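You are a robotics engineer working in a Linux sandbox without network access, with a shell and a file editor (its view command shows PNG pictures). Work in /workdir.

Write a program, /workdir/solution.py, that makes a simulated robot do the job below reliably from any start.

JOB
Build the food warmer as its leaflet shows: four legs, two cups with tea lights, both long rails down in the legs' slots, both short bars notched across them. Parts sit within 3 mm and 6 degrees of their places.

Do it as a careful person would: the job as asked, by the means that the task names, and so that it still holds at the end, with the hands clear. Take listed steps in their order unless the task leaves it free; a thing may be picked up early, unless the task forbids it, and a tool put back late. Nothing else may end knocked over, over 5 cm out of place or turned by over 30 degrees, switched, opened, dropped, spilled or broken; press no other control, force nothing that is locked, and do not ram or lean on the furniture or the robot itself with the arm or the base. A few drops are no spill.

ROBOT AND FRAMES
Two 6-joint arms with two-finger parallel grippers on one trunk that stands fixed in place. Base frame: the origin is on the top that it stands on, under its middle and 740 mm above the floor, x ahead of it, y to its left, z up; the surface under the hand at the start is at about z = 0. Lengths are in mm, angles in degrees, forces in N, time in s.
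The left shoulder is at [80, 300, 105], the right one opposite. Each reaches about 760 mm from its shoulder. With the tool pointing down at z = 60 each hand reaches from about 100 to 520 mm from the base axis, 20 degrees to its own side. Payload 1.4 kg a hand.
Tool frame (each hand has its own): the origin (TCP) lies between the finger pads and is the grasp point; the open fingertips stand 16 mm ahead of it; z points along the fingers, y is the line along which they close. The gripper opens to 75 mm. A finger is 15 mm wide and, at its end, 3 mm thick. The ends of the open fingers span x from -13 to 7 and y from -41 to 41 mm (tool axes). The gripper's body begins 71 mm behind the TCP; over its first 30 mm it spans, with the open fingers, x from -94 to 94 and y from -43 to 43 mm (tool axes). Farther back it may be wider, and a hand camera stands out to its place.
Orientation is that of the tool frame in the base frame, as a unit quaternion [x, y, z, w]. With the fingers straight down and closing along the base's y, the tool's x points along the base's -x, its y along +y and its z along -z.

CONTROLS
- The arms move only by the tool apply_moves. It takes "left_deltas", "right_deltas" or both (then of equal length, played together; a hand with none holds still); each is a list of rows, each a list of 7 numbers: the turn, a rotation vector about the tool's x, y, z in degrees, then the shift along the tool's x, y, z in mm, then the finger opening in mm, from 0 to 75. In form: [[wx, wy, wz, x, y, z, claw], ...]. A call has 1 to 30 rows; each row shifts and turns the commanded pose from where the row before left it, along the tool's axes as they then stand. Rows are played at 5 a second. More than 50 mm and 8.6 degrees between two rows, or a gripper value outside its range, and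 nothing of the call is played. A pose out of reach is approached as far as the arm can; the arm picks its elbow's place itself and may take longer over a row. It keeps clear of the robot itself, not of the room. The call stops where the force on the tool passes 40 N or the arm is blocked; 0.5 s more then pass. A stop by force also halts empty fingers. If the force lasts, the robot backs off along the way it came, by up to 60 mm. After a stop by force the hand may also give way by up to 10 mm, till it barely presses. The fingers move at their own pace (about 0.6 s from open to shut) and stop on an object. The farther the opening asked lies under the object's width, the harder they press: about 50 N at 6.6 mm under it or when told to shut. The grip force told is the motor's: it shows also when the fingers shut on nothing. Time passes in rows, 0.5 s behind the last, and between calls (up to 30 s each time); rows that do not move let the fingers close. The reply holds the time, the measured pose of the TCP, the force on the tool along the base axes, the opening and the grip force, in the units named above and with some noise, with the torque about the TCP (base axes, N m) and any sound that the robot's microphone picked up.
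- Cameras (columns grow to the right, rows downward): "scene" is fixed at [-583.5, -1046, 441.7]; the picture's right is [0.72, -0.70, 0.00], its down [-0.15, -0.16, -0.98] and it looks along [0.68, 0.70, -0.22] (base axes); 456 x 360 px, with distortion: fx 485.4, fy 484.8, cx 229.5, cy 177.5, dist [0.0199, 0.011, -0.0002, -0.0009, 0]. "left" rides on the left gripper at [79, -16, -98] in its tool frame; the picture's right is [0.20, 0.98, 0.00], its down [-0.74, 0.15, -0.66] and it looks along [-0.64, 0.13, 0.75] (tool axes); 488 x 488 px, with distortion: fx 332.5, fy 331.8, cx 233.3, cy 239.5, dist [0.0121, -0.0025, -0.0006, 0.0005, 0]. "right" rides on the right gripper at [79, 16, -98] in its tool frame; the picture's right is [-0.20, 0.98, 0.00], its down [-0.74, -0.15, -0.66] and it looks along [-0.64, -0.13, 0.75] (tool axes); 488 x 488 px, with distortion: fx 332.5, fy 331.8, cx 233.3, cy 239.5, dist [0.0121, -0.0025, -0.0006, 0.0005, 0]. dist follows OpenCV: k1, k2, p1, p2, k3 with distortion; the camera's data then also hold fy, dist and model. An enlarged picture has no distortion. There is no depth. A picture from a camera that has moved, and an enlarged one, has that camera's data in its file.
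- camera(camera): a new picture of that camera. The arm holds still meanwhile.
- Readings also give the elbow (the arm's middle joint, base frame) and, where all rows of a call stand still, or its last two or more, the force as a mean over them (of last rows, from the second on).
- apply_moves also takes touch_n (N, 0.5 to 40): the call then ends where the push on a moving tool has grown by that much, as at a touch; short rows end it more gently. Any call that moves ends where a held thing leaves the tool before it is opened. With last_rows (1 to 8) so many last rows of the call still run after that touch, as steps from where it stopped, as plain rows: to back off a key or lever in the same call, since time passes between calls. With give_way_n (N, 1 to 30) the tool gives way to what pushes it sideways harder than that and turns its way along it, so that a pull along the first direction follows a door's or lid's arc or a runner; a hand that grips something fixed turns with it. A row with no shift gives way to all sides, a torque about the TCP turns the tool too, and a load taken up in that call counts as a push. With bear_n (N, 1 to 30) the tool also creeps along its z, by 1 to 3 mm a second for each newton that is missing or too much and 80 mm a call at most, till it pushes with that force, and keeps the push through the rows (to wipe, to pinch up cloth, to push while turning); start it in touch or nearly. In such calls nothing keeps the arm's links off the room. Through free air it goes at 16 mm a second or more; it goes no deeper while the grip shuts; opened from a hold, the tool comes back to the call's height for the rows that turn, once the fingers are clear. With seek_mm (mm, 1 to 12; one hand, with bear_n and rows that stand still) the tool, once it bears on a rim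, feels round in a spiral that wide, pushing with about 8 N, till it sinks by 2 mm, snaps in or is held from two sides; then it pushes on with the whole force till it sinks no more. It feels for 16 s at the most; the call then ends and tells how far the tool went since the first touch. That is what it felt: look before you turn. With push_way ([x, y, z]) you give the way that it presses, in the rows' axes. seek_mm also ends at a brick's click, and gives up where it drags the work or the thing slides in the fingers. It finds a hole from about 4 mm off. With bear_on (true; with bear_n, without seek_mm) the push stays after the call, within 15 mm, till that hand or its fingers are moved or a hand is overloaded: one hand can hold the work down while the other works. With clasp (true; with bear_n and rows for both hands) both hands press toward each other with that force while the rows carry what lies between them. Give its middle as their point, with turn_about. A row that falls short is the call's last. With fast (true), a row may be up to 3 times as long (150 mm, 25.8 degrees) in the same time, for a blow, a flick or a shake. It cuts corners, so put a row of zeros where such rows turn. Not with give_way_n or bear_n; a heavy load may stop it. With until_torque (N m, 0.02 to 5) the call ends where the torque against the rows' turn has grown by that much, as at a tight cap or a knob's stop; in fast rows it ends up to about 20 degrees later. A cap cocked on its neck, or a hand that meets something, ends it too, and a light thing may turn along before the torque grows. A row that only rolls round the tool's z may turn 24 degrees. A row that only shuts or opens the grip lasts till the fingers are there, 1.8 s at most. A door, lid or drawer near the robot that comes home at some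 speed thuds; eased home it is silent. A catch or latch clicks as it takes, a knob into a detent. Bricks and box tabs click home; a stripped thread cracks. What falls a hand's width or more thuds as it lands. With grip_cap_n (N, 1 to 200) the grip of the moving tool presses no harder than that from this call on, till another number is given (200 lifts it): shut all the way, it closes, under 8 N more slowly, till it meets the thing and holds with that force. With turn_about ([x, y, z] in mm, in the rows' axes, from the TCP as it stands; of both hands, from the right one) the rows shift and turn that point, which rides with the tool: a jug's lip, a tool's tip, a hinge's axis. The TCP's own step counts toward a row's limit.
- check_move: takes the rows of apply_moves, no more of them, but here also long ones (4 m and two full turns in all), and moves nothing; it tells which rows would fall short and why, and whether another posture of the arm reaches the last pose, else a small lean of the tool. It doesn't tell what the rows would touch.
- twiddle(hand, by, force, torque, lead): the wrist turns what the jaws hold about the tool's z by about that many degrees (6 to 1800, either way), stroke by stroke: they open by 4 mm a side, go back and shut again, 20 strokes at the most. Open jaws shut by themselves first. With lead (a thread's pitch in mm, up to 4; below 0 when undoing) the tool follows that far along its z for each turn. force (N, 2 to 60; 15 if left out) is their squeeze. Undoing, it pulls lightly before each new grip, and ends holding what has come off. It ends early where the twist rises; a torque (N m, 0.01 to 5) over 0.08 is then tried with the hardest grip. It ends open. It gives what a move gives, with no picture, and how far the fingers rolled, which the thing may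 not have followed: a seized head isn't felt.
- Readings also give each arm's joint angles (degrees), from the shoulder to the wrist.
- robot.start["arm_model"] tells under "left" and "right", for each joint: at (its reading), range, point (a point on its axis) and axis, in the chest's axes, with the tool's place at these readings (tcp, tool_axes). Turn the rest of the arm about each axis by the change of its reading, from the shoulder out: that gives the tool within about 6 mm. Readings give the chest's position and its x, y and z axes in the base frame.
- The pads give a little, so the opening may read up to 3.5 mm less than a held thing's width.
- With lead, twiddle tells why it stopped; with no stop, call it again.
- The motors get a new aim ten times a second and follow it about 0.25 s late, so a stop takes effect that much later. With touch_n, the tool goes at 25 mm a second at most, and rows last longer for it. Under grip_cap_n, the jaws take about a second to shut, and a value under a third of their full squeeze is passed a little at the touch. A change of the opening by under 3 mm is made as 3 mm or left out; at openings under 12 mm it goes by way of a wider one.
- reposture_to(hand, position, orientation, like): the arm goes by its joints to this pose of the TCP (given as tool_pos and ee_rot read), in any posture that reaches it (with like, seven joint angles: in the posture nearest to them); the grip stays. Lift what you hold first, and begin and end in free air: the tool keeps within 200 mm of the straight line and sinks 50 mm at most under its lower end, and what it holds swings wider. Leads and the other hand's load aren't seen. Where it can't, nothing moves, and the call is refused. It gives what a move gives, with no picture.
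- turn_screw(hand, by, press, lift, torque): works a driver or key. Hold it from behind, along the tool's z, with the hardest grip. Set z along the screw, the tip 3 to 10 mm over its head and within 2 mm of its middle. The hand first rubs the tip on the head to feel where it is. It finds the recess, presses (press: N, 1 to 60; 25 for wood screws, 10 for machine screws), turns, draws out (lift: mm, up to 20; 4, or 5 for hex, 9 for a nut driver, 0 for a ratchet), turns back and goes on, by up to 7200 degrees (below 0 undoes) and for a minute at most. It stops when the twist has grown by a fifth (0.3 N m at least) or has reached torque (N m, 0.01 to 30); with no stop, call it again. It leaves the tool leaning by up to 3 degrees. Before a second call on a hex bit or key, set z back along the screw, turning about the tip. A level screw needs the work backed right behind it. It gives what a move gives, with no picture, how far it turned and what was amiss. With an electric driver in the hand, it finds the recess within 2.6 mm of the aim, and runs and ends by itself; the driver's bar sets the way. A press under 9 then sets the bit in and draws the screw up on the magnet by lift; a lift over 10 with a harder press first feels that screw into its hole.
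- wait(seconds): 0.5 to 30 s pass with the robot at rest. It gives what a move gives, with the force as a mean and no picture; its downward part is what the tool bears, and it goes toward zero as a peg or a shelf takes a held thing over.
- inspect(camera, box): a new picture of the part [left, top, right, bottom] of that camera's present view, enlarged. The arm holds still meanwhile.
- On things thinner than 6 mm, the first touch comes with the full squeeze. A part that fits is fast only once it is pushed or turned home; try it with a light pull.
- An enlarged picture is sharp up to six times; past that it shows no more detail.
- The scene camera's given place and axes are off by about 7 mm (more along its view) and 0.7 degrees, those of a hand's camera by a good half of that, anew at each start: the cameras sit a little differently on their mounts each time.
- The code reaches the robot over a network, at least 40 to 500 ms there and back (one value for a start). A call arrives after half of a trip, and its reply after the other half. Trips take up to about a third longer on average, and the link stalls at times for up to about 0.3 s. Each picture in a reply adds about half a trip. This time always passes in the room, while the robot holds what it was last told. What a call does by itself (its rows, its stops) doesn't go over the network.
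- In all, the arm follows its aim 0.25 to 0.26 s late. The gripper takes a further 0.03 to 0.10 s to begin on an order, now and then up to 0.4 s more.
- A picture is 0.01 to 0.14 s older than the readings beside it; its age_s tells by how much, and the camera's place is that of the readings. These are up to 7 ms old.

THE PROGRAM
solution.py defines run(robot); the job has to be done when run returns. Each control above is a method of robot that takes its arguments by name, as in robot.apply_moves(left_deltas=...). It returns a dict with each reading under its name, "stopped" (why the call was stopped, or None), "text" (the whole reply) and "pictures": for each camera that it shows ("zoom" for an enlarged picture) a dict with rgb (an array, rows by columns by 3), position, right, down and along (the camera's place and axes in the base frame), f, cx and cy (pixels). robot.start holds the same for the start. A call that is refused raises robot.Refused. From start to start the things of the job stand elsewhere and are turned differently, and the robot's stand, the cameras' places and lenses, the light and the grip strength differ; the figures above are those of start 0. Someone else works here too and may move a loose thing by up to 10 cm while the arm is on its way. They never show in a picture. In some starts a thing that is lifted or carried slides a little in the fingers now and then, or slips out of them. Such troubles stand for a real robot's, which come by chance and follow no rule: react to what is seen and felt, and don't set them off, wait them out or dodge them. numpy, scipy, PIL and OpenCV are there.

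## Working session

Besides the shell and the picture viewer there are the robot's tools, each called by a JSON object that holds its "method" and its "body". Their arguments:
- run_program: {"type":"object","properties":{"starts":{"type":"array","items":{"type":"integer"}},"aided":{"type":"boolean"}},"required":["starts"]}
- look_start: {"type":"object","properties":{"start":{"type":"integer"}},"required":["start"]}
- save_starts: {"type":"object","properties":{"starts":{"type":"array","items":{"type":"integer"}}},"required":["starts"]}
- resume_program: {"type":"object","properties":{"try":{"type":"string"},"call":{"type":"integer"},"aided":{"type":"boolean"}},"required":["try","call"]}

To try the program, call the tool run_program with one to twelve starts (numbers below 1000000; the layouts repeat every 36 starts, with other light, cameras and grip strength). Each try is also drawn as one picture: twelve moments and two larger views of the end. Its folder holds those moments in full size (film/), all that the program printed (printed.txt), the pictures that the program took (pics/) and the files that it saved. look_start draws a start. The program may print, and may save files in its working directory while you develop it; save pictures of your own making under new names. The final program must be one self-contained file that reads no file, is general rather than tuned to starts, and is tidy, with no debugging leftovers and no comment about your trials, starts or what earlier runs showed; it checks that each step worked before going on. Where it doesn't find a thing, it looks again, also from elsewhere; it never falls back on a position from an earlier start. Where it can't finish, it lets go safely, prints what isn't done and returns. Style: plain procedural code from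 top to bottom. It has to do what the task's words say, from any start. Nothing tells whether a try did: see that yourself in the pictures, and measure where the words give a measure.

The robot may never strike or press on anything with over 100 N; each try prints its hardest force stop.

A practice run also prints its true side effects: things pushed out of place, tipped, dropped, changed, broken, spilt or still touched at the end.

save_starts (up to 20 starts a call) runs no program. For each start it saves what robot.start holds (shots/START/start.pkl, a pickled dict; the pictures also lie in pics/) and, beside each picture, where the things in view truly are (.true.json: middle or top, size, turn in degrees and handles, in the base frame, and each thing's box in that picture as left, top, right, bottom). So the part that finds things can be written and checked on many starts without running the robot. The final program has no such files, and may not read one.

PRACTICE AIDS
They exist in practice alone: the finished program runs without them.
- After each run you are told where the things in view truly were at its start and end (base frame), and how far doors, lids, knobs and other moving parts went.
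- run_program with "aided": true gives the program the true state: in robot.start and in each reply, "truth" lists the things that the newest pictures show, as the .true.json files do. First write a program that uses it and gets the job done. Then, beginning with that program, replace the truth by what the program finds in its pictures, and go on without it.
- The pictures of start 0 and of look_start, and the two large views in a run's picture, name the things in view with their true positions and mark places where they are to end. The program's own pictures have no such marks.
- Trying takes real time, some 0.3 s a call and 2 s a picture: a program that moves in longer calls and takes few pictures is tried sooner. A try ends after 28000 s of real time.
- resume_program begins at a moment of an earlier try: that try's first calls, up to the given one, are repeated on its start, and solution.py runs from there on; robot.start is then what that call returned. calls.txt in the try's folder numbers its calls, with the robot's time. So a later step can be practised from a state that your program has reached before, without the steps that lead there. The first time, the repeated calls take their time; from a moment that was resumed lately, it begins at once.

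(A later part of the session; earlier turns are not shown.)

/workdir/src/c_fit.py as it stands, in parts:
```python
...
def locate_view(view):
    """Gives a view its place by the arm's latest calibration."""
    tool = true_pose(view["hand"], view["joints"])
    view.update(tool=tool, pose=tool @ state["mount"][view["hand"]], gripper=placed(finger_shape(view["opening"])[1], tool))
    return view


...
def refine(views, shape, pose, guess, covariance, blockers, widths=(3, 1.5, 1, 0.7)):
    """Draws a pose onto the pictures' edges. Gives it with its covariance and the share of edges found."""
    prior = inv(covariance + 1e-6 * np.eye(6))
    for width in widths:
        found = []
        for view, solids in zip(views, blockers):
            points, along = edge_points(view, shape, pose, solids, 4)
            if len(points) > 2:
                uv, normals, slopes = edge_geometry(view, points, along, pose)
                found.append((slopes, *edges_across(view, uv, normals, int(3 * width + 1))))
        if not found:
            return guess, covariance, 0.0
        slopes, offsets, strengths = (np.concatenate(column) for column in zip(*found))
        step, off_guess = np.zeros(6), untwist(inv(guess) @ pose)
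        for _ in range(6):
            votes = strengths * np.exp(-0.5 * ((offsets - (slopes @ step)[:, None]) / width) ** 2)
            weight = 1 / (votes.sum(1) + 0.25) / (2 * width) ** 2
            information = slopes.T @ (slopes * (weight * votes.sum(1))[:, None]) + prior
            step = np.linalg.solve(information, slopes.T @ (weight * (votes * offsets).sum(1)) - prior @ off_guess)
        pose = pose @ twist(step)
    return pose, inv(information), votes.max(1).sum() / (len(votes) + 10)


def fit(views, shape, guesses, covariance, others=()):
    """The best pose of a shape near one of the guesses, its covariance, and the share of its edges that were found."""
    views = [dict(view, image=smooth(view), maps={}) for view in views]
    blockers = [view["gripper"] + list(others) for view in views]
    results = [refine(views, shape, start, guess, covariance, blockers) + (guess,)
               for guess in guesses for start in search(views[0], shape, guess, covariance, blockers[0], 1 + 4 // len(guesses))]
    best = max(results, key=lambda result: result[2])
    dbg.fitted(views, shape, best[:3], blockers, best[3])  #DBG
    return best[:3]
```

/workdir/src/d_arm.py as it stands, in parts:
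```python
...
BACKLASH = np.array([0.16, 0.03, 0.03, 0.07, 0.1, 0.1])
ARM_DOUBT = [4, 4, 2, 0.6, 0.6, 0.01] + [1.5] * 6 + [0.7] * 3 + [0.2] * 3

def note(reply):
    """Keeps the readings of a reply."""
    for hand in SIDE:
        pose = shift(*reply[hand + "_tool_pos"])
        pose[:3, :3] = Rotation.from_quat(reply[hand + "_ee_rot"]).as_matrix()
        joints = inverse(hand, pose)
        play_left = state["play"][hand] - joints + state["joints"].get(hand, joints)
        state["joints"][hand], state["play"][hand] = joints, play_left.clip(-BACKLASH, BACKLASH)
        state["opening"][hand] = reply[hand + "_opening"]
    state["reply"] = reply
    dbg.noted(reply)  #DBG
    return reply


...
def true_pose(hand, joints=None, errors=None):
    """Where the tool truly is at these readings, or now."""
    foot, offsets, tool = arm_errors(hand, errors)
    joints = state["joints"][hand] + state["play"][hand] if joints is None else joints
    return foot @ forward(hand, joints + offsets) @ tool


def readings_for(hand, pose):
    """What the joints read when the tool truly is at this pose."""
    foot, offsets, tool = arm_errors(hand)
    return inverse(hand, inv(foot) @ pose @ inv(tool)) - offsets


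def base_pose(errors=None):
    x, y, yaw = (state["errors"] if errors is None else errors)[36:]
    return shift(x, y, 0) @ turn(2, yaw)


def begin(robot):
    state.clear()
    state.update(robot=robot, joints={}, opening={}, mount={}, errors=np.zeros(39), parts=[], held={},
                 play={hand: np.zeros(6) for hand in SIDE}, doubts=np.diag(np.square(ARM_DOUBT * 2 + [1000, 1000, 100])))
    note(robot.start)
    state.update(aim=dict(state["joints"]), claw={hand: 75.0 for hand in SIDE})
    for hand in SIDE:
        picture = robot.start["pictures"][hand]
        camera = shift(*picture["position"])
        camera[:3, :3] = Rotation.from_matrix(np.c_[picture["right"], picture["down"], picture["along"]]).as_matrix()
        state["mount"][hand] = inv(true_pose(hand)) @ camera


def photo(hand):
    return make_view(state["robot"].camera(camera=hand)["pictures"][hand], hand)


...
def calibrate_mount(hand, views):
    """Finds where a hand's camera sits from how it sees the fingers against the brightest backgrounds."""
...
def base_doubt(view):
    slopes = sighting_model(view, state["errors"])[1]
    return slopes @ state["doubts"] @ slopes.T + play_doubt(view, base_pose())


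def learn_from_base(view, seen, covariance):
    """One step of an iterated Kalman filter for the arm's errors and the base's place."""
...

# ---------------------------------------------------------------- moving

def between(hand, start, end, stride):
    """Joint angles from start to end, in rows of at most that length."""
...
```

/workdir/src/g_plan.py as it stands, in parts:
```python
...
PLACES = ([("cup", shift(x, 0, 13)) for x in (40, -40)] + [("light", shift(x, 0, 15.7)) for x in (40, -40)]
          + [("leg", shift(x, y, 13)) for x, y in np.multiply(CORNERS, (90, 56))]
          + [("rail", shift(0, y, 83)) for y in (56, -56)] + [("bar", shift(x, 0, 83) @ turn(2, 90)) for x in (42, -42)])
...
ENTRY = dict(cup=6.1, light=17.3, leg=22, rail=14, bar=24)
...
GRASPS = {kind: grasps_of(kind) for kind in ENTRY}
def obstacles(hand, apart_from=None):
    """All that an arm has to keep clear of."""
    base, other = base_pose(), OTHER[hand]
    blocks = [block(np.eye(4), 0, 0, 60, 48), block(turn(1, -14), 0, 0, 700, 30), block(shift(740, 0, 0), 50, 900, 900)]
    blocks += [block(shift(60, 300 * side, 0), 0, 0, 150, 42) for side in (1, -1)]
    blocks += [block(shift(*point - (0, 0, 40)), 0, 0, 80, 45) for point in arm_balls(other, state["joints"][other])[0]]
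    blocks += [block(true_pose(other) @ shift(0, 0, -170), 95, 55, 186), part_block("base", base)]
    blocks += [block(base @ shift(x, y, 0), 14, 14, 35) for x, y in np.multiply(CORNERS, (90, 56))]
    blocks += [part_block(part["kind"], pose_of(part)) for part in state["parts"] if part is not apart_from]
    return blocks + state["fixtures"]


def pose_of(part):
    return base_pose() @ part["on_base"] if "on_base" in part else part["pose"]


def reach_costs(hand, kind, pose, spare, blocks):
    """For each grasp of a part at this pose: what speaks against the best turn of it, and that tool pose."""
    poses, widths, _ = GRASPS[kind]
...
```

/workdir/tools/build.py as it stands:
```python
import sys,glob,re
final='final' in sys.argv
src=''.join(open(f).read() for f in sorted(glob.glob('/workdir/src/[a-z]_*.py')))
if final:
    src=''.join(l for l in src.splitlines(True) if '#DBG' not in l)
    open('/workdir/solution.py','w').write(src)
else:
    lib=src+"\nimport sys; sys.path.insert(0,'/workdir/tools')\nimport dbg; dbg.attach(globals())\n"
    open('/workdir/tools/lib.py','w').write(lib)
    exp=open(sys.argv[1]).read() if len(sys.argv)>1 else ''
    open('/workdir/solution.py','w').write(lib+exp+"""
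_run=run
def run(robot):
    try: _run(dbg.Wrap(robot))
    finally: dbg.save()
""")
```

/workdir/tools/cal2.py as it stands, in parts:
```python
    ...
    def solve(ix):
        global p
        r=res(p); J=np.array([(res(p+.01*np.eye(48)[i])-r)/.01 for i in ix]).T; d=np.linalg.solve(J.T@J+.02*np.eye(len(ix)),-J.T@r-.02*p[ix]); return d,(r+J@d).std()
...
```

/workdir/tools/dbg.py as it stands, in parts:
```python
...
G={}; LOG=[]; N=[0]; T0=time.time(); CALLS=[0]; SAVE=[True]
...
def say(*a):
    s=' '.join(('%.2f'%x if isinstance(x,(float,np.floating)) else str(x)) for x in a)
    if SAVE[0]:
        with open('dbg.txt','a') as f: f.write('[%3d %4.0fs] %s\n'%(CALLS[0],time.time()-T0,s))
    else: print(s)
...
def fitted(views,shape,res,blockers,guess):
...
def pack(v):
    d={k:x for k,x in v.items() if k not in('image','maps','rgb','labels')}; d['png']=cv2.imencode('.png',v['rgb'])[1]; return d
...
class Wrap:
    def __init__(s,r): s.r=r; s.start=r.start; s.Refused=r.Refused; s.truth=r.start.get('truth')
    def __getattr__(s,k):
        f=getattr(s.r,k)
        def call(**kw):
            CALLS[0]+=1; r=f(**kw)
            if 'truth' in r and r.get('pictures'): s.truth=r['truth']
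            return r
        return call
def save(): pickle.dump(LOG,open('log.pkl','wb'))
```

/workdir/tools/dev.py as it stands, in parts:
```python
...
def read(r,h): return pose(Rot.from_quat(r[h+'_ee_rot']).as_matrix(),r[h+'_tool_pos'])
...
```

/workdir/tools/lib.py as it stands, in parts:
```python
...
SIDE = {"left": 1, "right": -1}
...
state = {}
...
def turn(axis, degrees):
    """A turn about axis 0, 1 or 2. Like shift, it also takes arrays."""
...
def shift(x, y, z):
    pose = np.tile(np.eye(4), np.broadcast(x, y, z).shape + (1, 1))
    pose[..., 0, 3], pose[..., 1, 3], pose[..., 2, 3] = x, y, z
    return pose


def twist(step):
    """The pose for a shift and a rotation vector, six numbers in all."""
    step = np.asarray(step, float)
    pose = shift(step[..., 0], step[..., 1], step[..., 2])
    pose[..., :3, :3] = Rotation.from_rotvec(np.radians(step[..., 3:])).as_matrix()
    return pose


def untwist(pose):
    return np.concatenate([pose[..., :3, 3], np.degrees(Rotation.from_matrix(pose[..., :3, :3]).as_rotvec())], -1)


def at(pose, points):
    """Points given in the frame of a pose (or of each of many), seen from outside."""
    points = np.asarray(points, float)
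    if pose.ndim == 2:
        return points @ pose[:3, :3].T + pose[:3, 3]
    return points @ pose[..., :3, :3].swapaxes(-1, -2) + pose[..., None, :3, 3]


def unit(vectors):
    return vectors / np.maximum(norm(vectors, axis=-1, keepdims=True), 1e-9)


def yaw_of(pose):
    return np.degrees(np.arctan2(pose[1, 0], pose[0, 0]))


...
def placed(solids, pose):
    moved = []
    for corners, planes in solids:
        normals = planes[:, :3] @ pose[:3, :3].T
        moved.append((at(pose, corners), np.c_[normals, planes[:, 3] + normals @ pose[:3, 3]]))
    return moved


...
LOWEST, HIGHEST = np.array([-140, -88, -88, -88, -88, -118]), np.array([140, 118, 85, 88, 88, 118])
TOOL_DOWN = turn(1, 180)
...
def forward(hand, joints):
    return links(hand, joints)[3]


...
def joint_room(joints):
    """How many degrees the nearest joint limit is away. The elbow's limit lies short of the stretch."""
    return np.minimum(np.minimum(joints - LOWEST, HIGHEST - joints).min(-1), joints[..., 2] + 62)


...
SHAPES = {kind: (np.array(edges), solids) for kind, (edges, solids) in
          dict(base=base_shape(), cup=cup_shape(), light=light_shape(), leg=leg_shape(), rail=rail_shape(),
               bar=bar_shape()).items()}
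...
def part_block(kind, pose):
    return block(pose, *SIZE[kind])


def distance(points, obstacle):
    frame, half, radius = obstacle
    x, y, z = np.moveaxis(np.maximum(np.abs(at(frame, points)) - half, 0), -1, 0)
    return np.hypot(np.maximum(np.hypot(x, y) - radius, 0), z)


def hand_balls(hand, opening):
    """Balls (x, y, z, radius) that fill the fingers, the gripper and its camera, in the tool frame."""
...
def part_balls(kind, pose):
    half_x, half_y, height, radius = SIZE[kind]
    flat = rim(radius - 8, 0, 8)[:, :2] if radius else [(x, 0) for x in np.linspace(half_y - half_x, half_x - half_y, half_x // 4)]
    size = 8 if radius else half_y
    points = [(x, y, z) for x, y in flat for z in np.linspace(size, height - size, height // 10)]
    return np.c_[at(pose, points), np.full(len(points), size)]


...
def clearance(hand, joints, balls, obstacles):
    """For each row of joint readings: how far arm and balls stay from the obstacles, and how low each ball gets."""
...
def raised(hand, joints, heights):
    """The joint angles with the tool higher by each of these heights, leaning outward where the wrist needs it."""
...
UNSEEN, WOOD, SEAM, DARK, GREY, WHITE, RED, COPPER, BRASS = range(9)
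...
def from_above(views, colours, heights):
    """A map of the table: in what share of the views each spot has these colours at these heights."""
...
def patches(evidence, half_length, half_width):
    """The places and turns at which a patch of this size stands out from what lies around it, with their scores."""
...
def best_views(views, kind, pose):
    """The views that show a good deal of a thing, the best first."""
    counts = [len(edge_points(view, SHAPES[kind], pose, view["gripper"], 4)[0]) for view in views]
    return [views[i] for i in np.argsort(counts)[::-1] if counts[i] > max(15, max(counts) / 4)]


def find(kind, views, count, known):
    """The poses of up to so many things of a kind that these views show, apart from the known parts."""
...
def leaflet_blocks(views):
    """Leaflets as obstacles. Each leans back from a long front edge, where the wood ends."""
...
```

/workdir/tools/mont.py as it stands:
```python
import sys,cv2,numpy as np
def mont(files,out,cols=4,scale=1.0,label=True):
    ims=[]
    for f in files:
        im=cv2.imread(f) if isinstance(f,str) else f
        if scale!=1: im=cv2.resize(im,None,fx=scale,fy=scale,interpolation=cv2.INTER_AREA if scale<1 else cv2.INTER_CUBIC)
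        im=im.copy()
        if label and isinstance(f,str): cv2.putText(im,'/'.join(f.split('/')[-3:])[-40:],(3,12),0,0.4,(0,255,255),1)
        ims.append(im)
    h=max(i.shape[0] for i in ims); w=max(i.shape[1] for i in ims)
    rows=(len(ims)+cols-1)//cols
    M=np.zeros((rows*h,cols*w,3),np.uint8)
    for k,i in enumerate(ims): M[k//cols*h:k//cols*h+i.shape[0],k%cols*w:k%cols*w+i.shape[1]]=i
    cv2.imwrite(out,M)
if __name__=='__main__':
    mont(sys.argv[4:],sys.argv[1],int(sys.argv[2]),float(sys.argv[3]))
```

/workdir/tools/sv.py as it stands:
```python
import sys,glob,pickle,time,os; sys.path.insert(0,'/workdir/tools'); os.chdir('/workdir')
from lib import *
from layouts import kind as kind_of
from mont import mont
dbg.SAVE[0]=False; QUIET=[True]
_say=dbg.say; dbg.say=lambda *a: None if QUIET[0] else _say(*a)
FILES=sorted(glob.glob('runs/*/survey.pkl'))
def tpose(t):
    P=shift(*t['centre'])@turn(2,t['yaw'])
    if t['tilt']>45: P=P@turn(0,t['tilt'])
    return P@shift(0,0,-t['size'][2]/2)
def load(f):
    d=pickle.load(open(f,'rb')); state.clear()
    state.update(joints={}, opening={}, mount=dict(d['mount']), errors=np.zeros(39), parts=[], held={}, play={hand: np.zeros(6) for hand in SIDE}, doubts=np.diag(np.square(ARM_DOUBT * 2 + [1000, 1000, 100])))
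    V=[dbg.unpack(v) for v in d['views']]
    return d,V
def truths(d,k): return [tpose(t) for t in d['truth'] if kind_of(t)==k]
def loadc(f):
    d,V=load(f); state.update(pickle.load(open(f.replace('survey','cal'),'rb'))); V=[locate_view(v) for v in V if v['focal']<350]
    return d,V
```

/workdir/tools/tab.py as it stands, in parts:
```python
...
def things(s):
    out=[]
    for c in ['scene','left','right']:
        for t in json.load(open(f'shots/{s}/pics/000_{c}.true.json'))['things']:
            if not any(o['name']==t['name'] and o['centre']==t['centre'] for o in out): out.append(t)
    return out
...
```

View /workdir/start0/pics/000_scene.png

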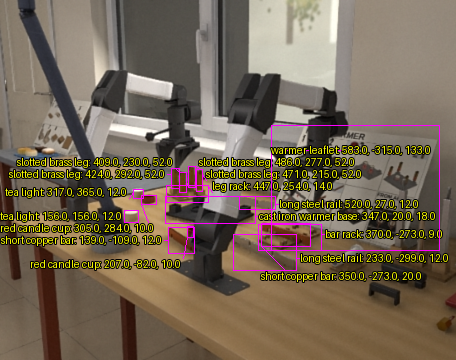

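```bash
cd /workdir; cat tools/tab.py tools/layouts.py | head -60; python tools/layouts.py 2>&1 | tail -5; ls pics | head -80
```

```text
import json,glob,pickle,sys
import numpy as np
def things(s):
    out=[]
    for c in ['scene','left','right']:
        for t in json.load(open(f'shots/{s}/pics/000_{c}.true.json'))['things']:
            if not any(o['name']==t['name'] and o['centre']==t['centre'] for o in out): out.append(t)
    return out
if __name__=='__main__':
  for s in map(int,sys.argv[1:]):
    d=pickle.load(open(f'shots/{s}/start.pkl','rb'))
    p=d['pictures']['scene']
    print('==',s,'cam',p['position'],p['along'],p['f'],p['rgb'].shape,'L',d['left_tool_pos'],'R',d['right_tool_pos'], d['pictures']['left']['f'], d['pictures']['left']['rgb'].shape)
    by={}
    for t in things(s): by.setdefault(t['name'],[]).append(t)
    for n in sorted(by):
        print('  ',n.split()[-1] if 'rack' not in n else n,by[n][0]['size'],' '.join('(%d,%d,%d|%d%s)'%(*t['centre'],t['yaw'],' T%d'%t['tilt'] if t['tilt'] else '') for t in by[n]))
import sys; sys.path.insert(0,'/workdir/tools')
from tab import things
import numpy as np,cv2,pickle
COL={'cup':(0,0,255),'light':(200,0,200),'leg':(0,170,220),'rail':(150,100,0),'bar':(30,80,160),'base':(0,0,0),'leaflet':(0,160,0)}
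def kind(t): return t['name'].split()[-1] if 'rack' not in t['name'] else t['name']
if __name__=='__main__':
    ims=[]
    for s in range(36):
        im=np.full((220,330,3),255,np.uint8); P=lambda x,y:(int(190-y/4),int(190-x/4)); n={}
        for t in things(s):
            k=kind(t); n[k]=n.get(k,0)+1; a=np.radians(t['yaw']); R=np.array([[np.cos(a),-np.sin(a)],[np.sin(a),np.cos(a)]])
            c=np.array([(1,1),(-1,1),(-1,-1),(1,-1)])*np.array(t['size'][:2])/2@R.T+t['centre'][:2]
            cv2.polylines(im,[np.array([P(*p) for p in c])],True,COL.get(k,(170,170,170)),1,cv2.LINE_AA)
        for y in (300,-300,0): cv2.circle(im,P(60 if y else 0,y),10,(0,0,0),-1)
        miss=[k for k,c in dict(cup=2,light=2,leg=4,rail=2,bar=2,base=1).items() if n.get(k,0)<c]
        cv2.putText(im,'%d %s'%(s,' '.join(miss)),(3,14),0,.5,(0,0,0)); cv2.rectangle(im,(0,0),(329,219),(0,0,0)); ims.append(im)
    from mont import mont; mont(ims,'pics/m.png',6)
cal0.pkl
col.pkl
m.png
m2.png
scenes0.png
scenes1.png
scenes2.png
z1.png
z2.png
z3.png
```

```bash
cd /workdir; python tools/build.py; python - <<'E'
import sys; sys.path.insert(0,'tools')
from sv import *
from tab import things
for s in range(36):
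    T=things(s); out=[]
    for t in T:
        k=kind_of(t)
        if k in('base','rail','bar') or 'rack' in t['name']:
            out.append('%s(%d,%d,%d y%d%s)'%((k or t['name'])[:4],*t['centre'],t['yaw'],' t%d'%t['tilt'] if t['tilt']>3 else ''))
    print(s,*out)
E
```

```text
0 base(347,20,18 y-80) rail(233,-299,12 y-96) bar(139,-109,12 y-102) rail(520,27,12 y-79) bar(350,-273,20 y-91) bar (370,-273,9 y-91) leg (447,254,14 y-104)
1 base(420,4,18 y178) rail(175,-209,12 y89) bar(328,-196,20 y-89) rail(377,-286,17 y-96) bar(229,-60,12 y103) bar (388,-195,9 y-89) leg (513,180,14 y-104)
2 base(226,141,18 y5) rail(193,8,12 y-7) bar(200,-153,20 y-101) rail(451,129,12 y132) bar(394,-54,12 y81) leg (404,323,14 y-77)
3 base(316,23,18 y-89) rail(373,-227,20 y-110) bar(113,-136,12 y-90) rail(410,-240,20 y-110) bar(242,-353,12 y30) leg (444,226,14 y-107) bar (354,-220,9 y-110)
4 base(250,327,18 y-85) rail(169,9,12 y-130) bar(228,159,12 y0) rail(407,73,20 y-89) bar(527,291,12 y143)
5 base(333,137,18 y-89) rail(358,-160,19 y-58 t4) bar(542,159,12 y148) rail(449,-113,20 y-93) bar(158,-121,12 y-104) leg (432,339,14 y-77)
6 base(334,37,18 y-89) rail(382,-205,20 y-103) bar(304,-187,20 y-103) rail(452,-230,3 y79 t90) bar(185,-161,12 y96) leg (399,276,14 y-62) bar (362,-200,9 y-103)
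7 base(342,30,18 y-90) rail(337,-244,20 y-70) bar(262,-271,20 y-70) rail(436,-254,12 y-92) bar(211,31,12 y-71) leg (427,256,14 y-67) bar (318,-250,9 y-70)
8 base(355,7,18 y-91) rail(235,-206,12 y-91) bar(209,81,12 y77) rail(420,-242,20 y-86) bar(127,-74,12 y75) bar (360,-246,9 y-86) leg (339,236,14 y-93)
9 base(226,129,18 y-114) rail(493,56,12 y172) bar(235,-57,12 y-163) rail(161,-119,12 y-2) bar(355,-159,20 y-101) leg (323,387,14 y-80)
10 base(367,36,18 y169) rail(350,-216,20 y-66) bar(161,-81,12 y-74) rail(386,-200,20 y-66) bar(174,-257,12 y-95) leg (356,220,14 y-85) bar (332,-225,9 y-66)
11 base(388,237,18 y-3) rail(287,109,12 y-8) bar(93,35,12 y-70) rail(403,-58,20 y-94) bar(324,-52,20 y-94)
12 base(280,49,18 y-96) rail(394,-271,12 y-100) bar(173,-254,20 y-80) rail(291,-233,20 y-80) bar(213,-247,20 y-80) leg (407,245,14 y-96) bar (232,-243,9 y-80)
13 base(299,-49,18 y-110) rail(163,-132,12 y-92) bar(226,-315,20 y-84) rail(399,-353,12 y-91) bar(266,-311,20 y-84) leg (381,229,14 y-64) bar (286,-309,9 y-84)
14 base(308,11,18 y-90) rail(365,-266,20 y-94) bar(162,-195,12 y106) rail(449,-245,7 y-104 t112) bar(325,-263,20 y-94) bar (345,-265,9 y-94) leg (401,209,14 y-97)
15 base(342,130,18 y-90) rail(301,-255,12 y-1) bar(180,138,12 y126) rail(454,-35,12 y-92) bar(179,-51,12 y115) leg (412,338,14 y-86)
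16 base(234,11,18 y92) rail(371,-244,20 y-89) bar(291,-244,20 y-89) rail(500,-49,12 y-12) bar(331,-244,20 y-89) leg (414,281,14 y-106) bar (351,-244,9 y-89)
17 base(458,44,18 y-3) rail(350,-233,20 y-118) bar(280,-195,20 y-118) rail(385,-252,20 y-118) bar(299,105,12 y-99) leg (397,269,14 y-99) bar (333,-223,9 y-118)
18 base(424,50,18 y-172) rail(354,-246,20 y-85) bar(446,-223,12 y94) rail(394,-243,20 y-85) bar(200,-238,12 y-95) bar (334,-248,9 y-85) leg (467,230,14 y-79)
19 base(377,51,18 y2) rail(401,-265,20 y-80) bar(210,8,12 y-91) rail(436,-236,20 y-79) bar(361,-272,20 y-80) leg (399,273,14 y-83) bar (381,-268,9 y-80)
20 base(390,267,18 y-6) rail(181,79,12 y-173) bar(308,-40,20 y-95) rail(499,142,12 y-6) bar(348,-43,20 y-95)
21 base(286,132,18 y-159) rail(452,-39,12 y89) bar(169,-73,12 y-129) rail(414,-216,17 y-84) bar(325,-133,20 y-83) leg (534,217,14 y-62)
22 base(349,382,18 y172) rail(341,147,20 y-110) bar(75,122,12 y138) rail(379,133,20 y-110) bar(304,160,20 y-110)
23 base(358,37,18 y-2) rail(154,-203,12 y105) bar(449,-317,12 y-97) rail(402,-235,20 y-90) bar(322,-235,20 y-90) leg (399,244,14 y-61) bar (342,-235,9 y-90)
24 base(463,161,18 y-179) rail(347,-111,20 y-106) bar(222,49,12 y9) rail(442,-83,12 y82) bar(164,-43,12 y133) leg (443,346,14 y-85)
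25 base(342,30,18 y-90) rail(169,-160,12 y86) bar(454,-268,12 y99) rail(401,-243,20 y-91) bar(321,-241,20 y-91) leg (359,254,14 y-85) bar (341,-242,9 y-91)
26 base(519,130,18 y9) rail(354,120,12 y102) bar(141,-209,12 y-91) rail(460,-153,12 y-92) bar(188,32,12 y-13) leg (418,369,14 y-72)
27 base(400,52,18 y0) rail(362,-235,20 y-90) bar(282,-235,20 y-90) rail(140,-141,12 y-99) bar(462,-260,12 y88) leg (466,247,14 y-116) bar (342,-235,9 y-90)
28 base(368,42,18 y-91) rail(357,-256,20 y-86) bar(277,-261,20 y-86) rail(416,-275,20 y-104) bar(131,-272,12 y92) leg (478,259,14 y-93) bar (337,-257,9 y-86)
29 base(391,34,18 y-96) rail(194,-191,12 y-86) bar(277,-228,20 y-109) rail(445,-277,12 y103) bar(314,-240,20 y-109) leg (359,281,14 y-88) bar (333,-247,9 y-109)
30 base(367,277,18 y-6) rail(390,-4,20 y-109) bar(165,3,12 y-22) rail(427,-17,20 y-109) bar(352,10,20 y-109)
31 base(295,169,18 y-6) rail(327,-65,20 y-93) bar(111,45,12 y75) rail(382,-186,12 y-109) bar(180,-60,12 y93)
32 base(319,422,18 y-106) rail(383,143,20 y-108) bar(307,167,20 y-108) rail(141,181,12 y84) bar(345,155,20 y-108)
33 base(350,80,18 y-5) rail(364,-181,20 y-103) bar(462,-129,12 y-89) rail(403,-190,20 y-103) bar(177,-100,12 y-70) leg (370,255,14 y-108) bar (345,-176,9 y-103)
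34 base(342,130,18 y-90) rail(362,-135,20 y-90) bar(172,-150,12 y107) rail(443,-40,12 y89) bar(136,69,12 y7) leg (422,366,14 y-75)
35 base(323,3,18 y166) rail(353,-247,20 y-95) bar(127,-183,12 y88) rail(448,-257,12 y-100) bar(244,-156,12 y-16) leg (412,232,14 y-67) bar (333,-245,9 y-95)
```

```bash
cd /workdir; python - <<'E'
import re
p='src/c_fit.py'; s=open(p).read()
s=s.replace('''    """Draws a pose onto the pictures' edges. Gives it with its covariance and the share of edges found."""''','''    """Draws a pose onto the pictures' edges. Gives it with its covariance, and how well each edge point was found."""''')
s=s.replace("            return guess, covariance, 0.0\n","            return guess, covariance, np.zeros(100)\n")
s=s.replace("    return pose, inv(information), votes.max(1).sum() / (len(votes) + 10)\n","    return pose, inv(information), votes.max(1)\n")
old=s[s.index("    best = max(results, key"):]
new='''    pose, covariance, votes, guess = max(results, key=lambda result: (result[2] - 0.3).sum())
    dbg.fitted(views, shape, (pose, covariance, votes.sum() / (len(votes) + 10)), blockers, guess)  #DBG
    return pose, covariance, votes.sum() / (len(votes) + 10)
'''
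s=s.replace(old,new); open(p,'w').write(s)

p='src/d_arm.py'; s=open(p).read()
s=s[:s.index("\n\n# ---------------------------------------------------------------- moving")]
s=s.replace('''ARM_DOUBT =''','''DRAG = np.array([0.6, 1.35, 1.05, 1.25, 1.0, 0.9])
ARM_DOUBT =''')
old=s[s.index("def begin(robot)"):s.index("    for hand in SIDE:\n        picture = robot.start")]
new='''def begin(robot):
    state.clear()
    state.update(robot=robot, random=np.random.default_rng(0), parts=[], fixtures=[], held={}, joints={}, opening={}, mount={},
                 errors=np.zeros(39), doubts=np.diag(np.square(ARM_DOUBT * 2 + [0] * 3)))
    for name, value in dict(play=np.zeros(6), sag=np.zeros(6), drag=DRAG, claw=75.0).items():
        state[name] = dict.fromkeys(SIDE, value)
    note(robot.start)
    state["aim"] = dict(state["joints"])
'''
s=s.replace(old,new); open(p,'w').write(s)
E
cat > src/h_move.py <<'E'


# ---------------------------------------------------------------- moving

JOINT_SETS = np.array(list(itertools.product((0, 1), repeat=6)))


def between(hand, start, end, stride):
    """Joint angles from start to end, in rows of at most that length."""
    poses = forward(hand, np.linspace(start, end, 11))
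    steps = untwist(inv(poses[:-1]) @ poses[1:])
    count = max(norm(steps[:, :3], axis=1).max() / stride, norm(steps[:, 3:], axis=1).max() / 8) * 10
    return list(np.linspace(start, end, int(count) + 2)[1:])


def play(hand, path, claw=None, rest=0, **options):
    """Leads an arm's aim through a list of joint angles and then rests for some rows."""
    claw = state["claw"][hand] = state["claw"][hand] if claw is None else float(np.clip(claw, 0, 75))
    aims = [state["aim"][hand]]
    for joints in path:
        aims += between(hand, aims[-1], joints, 40)
    aims += aims[-1:] * rest
    poses = forward(hand, np.array(aims))
    rows = [[*step[3:], *step[:3], claw] for step in untwist(inv(poses[:-1]) @ poses[1:]).tolist()]
    for first in range(0, len(rows), 30):
        state["aim"][hand] = aims[min(first + 30, len(rows))]
        reply = note(state["robot"].apply_moves(**{hand + "_deltas": rows[first:first + 30]}, **options))
        if reply["stopped"]:
            state["aim"][hand] = state["joints"][hand]
            raise RuntimeError(f"the {hand} arm was stopped: {reply['stopped']}")


def angles(hand):
    """The joint readings, corrected for the play that has been taken up."""
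    return state["joints"][hand] + state["play"][hand]


def lead(hand, path, free=True, **options):
    """Takes the joints through these angles. The aim runs ahead of each moving joint by what its friction takes,
    and in free air that amount is learnt from where the joint comes to rest."""
    start, sag, drag = state["joints"][hand], state["sag"][hand], state["drag"][hand]
    path = np.r_[[angles(hand)], path]
    moving, ways = np.ptp(path, axis=0) > 0.04, np.sign(np.diff(path, axis=0))
    resting = start + sag + np.clip(state["aim"][hand] - start - sag, -0.6 * drag, 0.6 * drag)
    aims = np.r_[[start + sag + 0.8 * ways[0] * drag], path[1:] + sag + ways * (drag + BACKLASH)]
    play(hand, np.where(moving, aims, resting), **options)
    dbg.led(hand, path, moving, ways[-1], free)  #DBG
    if free:
        stuck = np.abs(state["joints"][hand] - start) < 0.3 * np.abs(path[-1] - path[0])
        miss = (state["aim"][hand] - state["joints"][hand] - sag - ways[-1] * (drag - 0.15 * stuck)) * moving
        state["sag"][hand] = sag + 0.4 * miss
        state["drag"][hand] = np.clip(drag + 0.2 * miss * ways[-1], 0.4 * DRAG, 2 * DRAG)


def glide(hand, target, stride=10, **options):
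    """Moves the tool straight to a pose."""
    start = true_pose(hand)
    step = untwist(inv(start) @ target)
    path = readings_for(hand, start @ twist(np.linspace(0, 1, int(norm(step[:3]) / stride) + 2)[:, None] * step))
    lead(hand, path[1:].clip(LOWEST, HIGHEST), **options)


def slopes_of(hand, joints, carried):
    """How a frame that the tool carries moves in its own axes for one degree of each joint."""
    poses = true_pose(hand, joints + np.r_[np.zeros((1, 6)), 0.1 * np.eye(6)]) @ carried
    return untwist(inv(poses[0]) @ poses[1:]).T / 0.1


def settle(hand, goal, weights, tries=12):
    """Brings the joints so near to a goal that the weighted error is under one, and gives that error.
    Each joint that moves adds some scatter, so each step takes the set of joints that promises most."""
    square, scatter = weights.T @ weights, norm(weights, axis=0)
    for _ in range(tries):
        error = weights @ (goal - angles(hand))
        if norm(error) < 1:
            break
        steps = np.array([np.linalg.solve(square * np.outer(used, used) + 0.02 * np.eye(6), used * (error @ weights))
                          for used in JOINT_SETS[1:]])
        costs = norm(error - steps @ weights.T, axis=1) ** 2 + (0.01 * JOINT_SETS[1:] + 0.02 * steps ** 2) @ scatter ** 2
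        lead(hand, [angles(hand) + steps[costs.argmin()]])
    dbg.say("settle", _, weights @ (goal - angles(hand)))  #DBG
    return norm(weights @ (goal - angles(hand)))


def load_balls(hand, opening):
    """Balls that fill a hand and what it holds."""
    balls = hand_balls(hand, opening)
    if hand in state["held"]:
        part = state["held"][hand]
        balls = np.r_[balls, part_balls(part["kind"], part["in_hand"])]
    return balls


def travel(hand, goal, claw=None):
    """Takes an arm up, across and down to these joint angles, by the lowest way that is well clear of everything."""
    balls, blocks = load_balls(hand, max(state["opening"][hand], claw or 0)), obstacles(hand)
    ladders = [raised(hand, joints, np.arange(0, 300, 15)) for joints in (angles(hand), goal)]
    heights = [clearance(hand, ladder, balls, [])[1].min(1) for ladder in ladders]
    routes = []
    for fold, level in itertools.product((False, True), range(0, 260, 25)):
        up, down = (ladder[:np.argmax(height >= min(level, height.max())) + 1] for ladder, height in zip(ladders, heights))
        corners = [up[-1]] + [np.r_[end[-1][0], parked(hand)[1:]] for end in (up, down) if fold] + [down[-1]]
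        gaps, lows = clearance(hand, np.concatenate([np.linspace(a, b, 16) for a, b in zip(corners, corners[1:])]), balls, blocks)
        routes.append((min(gaps.min(), lows.min(), 30), up[1:], corners[1:], down[-2::-1]))
        if routes[-1][0] == 30:
            break
    gap, up, across, down = max(routes, key=lambda route: route[0])
    dbg.say("travel", hand, "gap", gap, len(up), len(across), len(down), goal)  #DBG
    if len(up):
        lead(hand, up, free=False)
    lead(hand, across, free=False, claw=claw, rest=1)
    if len(down):
        lead(hand, down)


def parked(hand):
    return mirrored(hand, (60, *FOLDED))


def park(hand):
    if np.abs(angles(hand) - parked(hand)).max() > 5:
        travel(hand, parked(hand))
        anchor(hand)


def anchor(hand):
    """Ties the aim of a parked arm to the robot's own, since rows only ever tell changes."""
    pose = forward(hand, parked(hand))
    try:
        note(state["robot"].reposture_to(hand=hand, position=pose[:3, 3].tolist(),
                                         orientation=Rotation.from_matrix(pose[:3, :3]).as_quat().tolist()))
        state["aim"][hand], state["sag"][hand] = parked(hand), np.zeros(6)
    except state["robot"].Refused:
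        play(hand, [parked(hand)])


def viewpoints(hand, target, near, far, count, floor=40):
    """Up to so many different postures from which a hand's camera sees a point from about so far."""
    tilt, lean, roll, reach = state["random"].uniform((-15, -35, -100, near), (60, 35, 100, far), (1500, 4)).T
    swing = np.degrees(np.arctan2(target[1] - 300 * SIDE[hand], target[0] - 60))
    turns = turn(2, swing) @ turn(1, -tilt) @ turn(0, lean) @ turn(2, roll) @ TOOL_DOWN
    sights = at(turns @ state["mount"][hand], reach[:, None, None] * unit(np.array([0, -0.35, 1])))[:, 0]
    joints = readings_for(hand, shift(*(target - sights).T) @ turns)
    slant = np.degrees(np.arccos(-unit(sights - (turns @ state["mount"][hand])[:, :3, 3])[:, 2]))
    costs = (reach - near) / 100 + (slant / 45) ** 2
    good = (joint_room(joints) > 5) & (slant < 60)
    if good.any():
        gaps, lows = clearance(hand, joints[good], load_balls(hand, 75), obstacles(hand))
        good[good] = (gaps > 35) & (lows.min(1) > floor)
    joints, costs, chosen = joints[good], costs[good], []
    while len(chosen) < min(count, len(joints)):
        apart = np.min([norm(joints - other, axis=1) for other in chosen] + [np.full(len(joints), 120)], axis=0)
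        chosen.append(joints[np.argmax(apart / 30 - costs)])
    return chosen
E
cat > src/i_look.py <<'E'


# ---------------------------------------------------------------- looking

FOLDED, STRETCHED = (-36, 8, 81, -24, -108), (-12, -18, 76, -36, -108)
SWEEP = [(swing, *STRETCHED) for swing in (-25, 5, 35, 65, 95)] + [(swing, *FOLDED) for swing in (125, 90, 55, 20, -15, -48)]
# Poses in which a part may be taken for what it seemed to be.
ALIKE = dict(cup=[np.eye(4), shift(0, 0, 20) @ turn(0, 180)], light=[np.eye(4)], leg=[np.eye(4), turn(2, 90)],
             rail=[np.eye(4)], bar=[np.eye(4)])


def mirrored(hand, joints):
    return np.array(joints, float) * (1 if hand == "left" else np.array([-1, 1, 1, 1, -1, -1]))


def rise(hand):
    """Lifts a hand straight up out of unknown surroundings, and parks it."""
    play(hand, raised(hand, angles(hand), np.arange(20, max(290 - true_pose(hand)[2, 3], 21), 30)))
    play(hand, [parked(hand)])
    anchor(hand)


def sweep(hand, openings):
    """Pictures from high above of all that lies around an arm. The fingers hide other spots as their opening changes."""
    park(hand)
    views = []
    for posture, claw in zip(SWEEP, itertools.cycle(openings)):
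        play(hand, [mirrored(hand, posture)], claw, rest=2)
        views.append(photo(hand))
    play(hand, [parked(hand)], 75)
    return views


def on_warmer():
    return [part for part in state["parts"] if "place" in part]


def warmer_shape(apart_from=None):
    """The shape of the base with all that sits in it."""
    edges, solids = [SHAPES["base"][0]], list(SHAPES["base"][1])
    for part in on_warmer():
        if part is not apart_from:
            own, pose = SHAPES[part["kind"]][0], part["on_base"]
            edges.append(np.c_[at(pose, own[:, :3]), at(pose, own[:, 3:6]), own[:, 6], own[:, 7:] @ pose[:3, :3].T])
            solids += placed(SHAPES[part["kind"]][1], pose)
    return np.concatenate(edges), solids


def solids_near(point, apart_from=None):
    """The solids of base and parts that may hide something at this point."""
    near = [(part["kind"], pose_of(part)) for part in state["parts"] if part is not apart_from] + [("base", base_pose())]
    return [solid for kind, pose in near if distance(point, part_block(kind, pose)) < 130 for solid in placed(SHAPES[kind][1], pose)]


def see_base(views, others=(), apart_from=None):
    """Where the base lies as judged from the arm's present posture, or None. The calibration learns from it."""
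    seen, covariance, share = fit(views[::-1], warmer_shape(apart_from), [base_pose()], base_doubt(views[0]), others)
    if share < 0.4:
        return None
    in_camera = inv(views[0]["pose"]) @ seen
    learn_from_base(views[0], seen, covariance)
    return [locate_view(view) for view in views][0]["pose"] @ in_camera


def find_base(views):
    """Looks for the base anywhere in these views, and tells whether it was found."""
    before = state["errors"][36:].copy(), state["doubts"].copy()
    for _, patch in patches(from_above(views, (DARK, GREY), (13,)), 112, 80)[:4]:
        state["errors"][36:] = *patch[:2, 3], before[0][2] + (yaw_of(patch) - before[0][2] + 90) % 180 - 90
        state["doubts"][36:], state["doubts"][:, 36:] = 0, 0
        state["doubts"][36:, 36:] = np.diag([15, 15, 4]) ** 2
        if any(see_base([view]) is not None for view in best_views(views, "base", base_pose())[:3]):
            return True
    state["errors"][36:], state["doubts"] = before
    return False


def look_from(hand, postures):
    views = []
    for joints in postures:
        travel(hand, joints)
        views.append(photo(hand))
    return views


def calibrate(hand, views):
    """Learns an arm's errors from the base, seen in the given views and from further postures."""
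    for view in best_views(views, "base", base_pose())[:4]:
        see_base([locate_view(view)])
    target = base_pose()[:3, 3]
    for joints in viewpoints(hand, target, 300, 480, 6, floor=150) or viewpoints(hand, target, 480, 700, 4, floor=150):
        views += look_from(hand, [joints])
        see_base(views[-1:])
    park(hand)


def missing(kind):
    return sum(kind == wanted for wanted, _ in PLACES) - sum(part["kind"] == kind for part in state["parts"])


def add_parts(views, kinds):
    """Adds those of the missing parts that these views show."""
    views = [locate_view(view) for view in views]
    for kind in kinds:
        if missing(kind):
            known = [dict(part, pose=pose_of(part)) for part in state["parts"]]
            state["parts"] += [dict(kind=kind, pose=pose) for pose in find(kind, views, missing(kind), known)]
    dbg.parts()  #DBG


def survey():
    """Calibrates both arms and finds the base, the parts and what else stands around."""
    for hand in SIDE:
        rise(hand)
    views = {hand: sweep(hand, (75, 75, 10)) for hand in SIDE}
    for hand in SIDE:
        calibrate_mount(hand, [view for view in views[hand] if view["opening"] > 70])
        views[hand] = [locate_view(view) for view in views[hand]]
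    if not any(find_base(views[hand] or sweep(hand, (10, 75))) for hand in SIDE):
        raise RuntimeError("the base was not found")
    state["fixtures"] = leaflet_blocks(views["left"] + views["right"])
    for hand in SIDE:
        calibrate(hand, views[hand])
    views = [locate_view(view) for hand in SIDE for view in views[hand]]
    add_parts(views, ENTRY)
    state["fixtures"] = leaflet_blocks(views)
    dbg.keep(views)  #DBG
E
python - <<'E'
p='/workdir/src/g_plan.py'; s=open(p).read()
s=s.replace('''def pose_of(part):
    return base_pose() @ part["on_base"] if "on_base" in part else part["pose"]
''','''def pose_of(part):
    for hand, held in state["held"].items():
        if part is held:
            return true_pose(hand) @ part["in_hand"]
    return base_pose() @ part["on_base"] if "place" in part else part["pose"]
''')
s=s.replace('''    blocks += [part_block(part["kind"], pose_of(part)) for part in state["parts"] if part is not apart_from]''','''    blocks += [part_block(part["kind"], pose_of(part)) for part in state["parts"]
               if part is not apart_from and part is not state["held"].get(hand)]''')
open(p,'w').write(s)
p='/workdir/tools/dbg.py'; s=open(p).read()
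s+='''
LED=[]; TRUTH=[]
def led(hand,path,moving,way,free):
    st=G['g']['state']; LED.append(dict(call=CALLS[0],hand=hand,start=path[0],end=path[-1],n=len(path),moving=moving,way=way,free=free,aim=st['aim'][hand],q=st['joints'][hand],play=st['play'][hand],sag=st['sag'][hand],drag=st['drag'][hand]))
def kind_of(t): return t['name'].split()[-1] if 'rack' not in t['name'] else t['name']
def seen_truth(T):
    for t in T or []:
        TRUTH[:]=[o for o in TRUTH if not(o['name']==t['name'] and np.linalg.norm(np.subtract(o['centre'],t['centre']))<3)]+[t]
def off(kind,P):
    g=G['g']; T=[t for t in TRUTH if kind_of(t)==kind]; m=g['middle'](kind,P)
    if not T: return '%s %s y%.0f t%.0f'%(kind,m.round(),g['yaw_of'](P),g['tilt_of'](P))
    t=min(T,key=lambda t:np.linalg.norm(m-t['centre']))
    return '%s(%.0f,%.0f) e%s y%.0f t%.0f'%(kind,*m[:2],(m-t['centre']).round(),0 if kind in('cup','light') else (g['yaw_of'](P)-t['yaw']+90)%180-90,g['tilt_of'](P))
def parts():
    g=G['g']; say('PARTS',*[off(p['kind'],g['pose_of'](p)) for p in g['state']['parts']],'base',g['state']['errors'][36:])
def keep(views):
    st=G['g']['state']; say('fixtures',*[np.linalg.inv(b[0])[:3,3] for b in st['fixtures']]); say('errors',st['errors'][:18],st['errors'][18:36])
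    if SAVE[0]: pickle.dump(dict(views=[pack(v) for v in views],truth=TRUTH,state={k:v for k,v in st.items() if k not in('robot','reply')}),open('surveyed.pkl','wb'))
'''
s=s.replace("def save(): pickle.dump(LOG,open('log.pkl','wb'))","def save(): pickle.dump(dict(log=LOG,led=LED),open('log.pkl','wb'))")
s=s.replace("s.truth=r['truth']\n","s.truth=r['truth']; seen_truth(s.truth)\n")
s=s.replace("s.truth=r.start.get('truth')\n","s.truth=r.start.get('truth'); seen_truth(s.truth)\n")
open(p,'w').write(s)
E
cat > exp/t1.py <<'E'
def run(robot):
    begin(robot); survey()
    print([missing(k) for k in ENTRY],len(state['fixtures']))
    rnd=np.random.default_rng(1)
    for h in SIDE:
        blocks=obstacles(h); c,tools=reach_costs(h,'leg',base_pose()@shift(0,0,80),10,blocks); c=c+GRASPS['leg'][2]
        if not np.isfinite(c.min()): continue
        H=inv(GRASPS['leg'][0][c.argmin()]); T0=tools[c.argmin()]
        for i in range(12):
            T=shift(*rnd.uniform((-40,-40,0),(40,40,20)))@T0; g=readings_for(h,T)
            if joint_room(g)<3: continue
            if i: lead(h,[readings_for(h,shift(0,0,25)@T)],free=False); glide(h,T)
            else: travel(h,g)
            J=slopes_of(h,g,H); dbg.say('arrive',J@(angles(h)-g))
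            Jp=J-np.outer(J[:,1],J[2])/J[2,1]; Jp[2]=J[2]
            settle(h,g,Jp/np.array([.5,.5,1.5,1.2,1.2,1.5])[:,None])
            q=angles(h); lead(h,[q+np.eye(6)[1]*-6/J[2,1]],free=False); dbg.say('stroke',angles(h)-q,Jp@(angles(h)-g))
            A=true_pose(h); glide(h,shift(0,0,-8)@A,4,free=False); dbg.say('glide',untwist(inv(A@H)@true_pose(h)@H))
            glide(h,shift(0,0,-16)@A,4,free=False); dbg.say('glide2',untwist(inv(A@H)@true_pose(h)@H))
        park(h)
E
python tools/build.py exp/t1.py && python -c "import solution"
```

```text
(no output)
```

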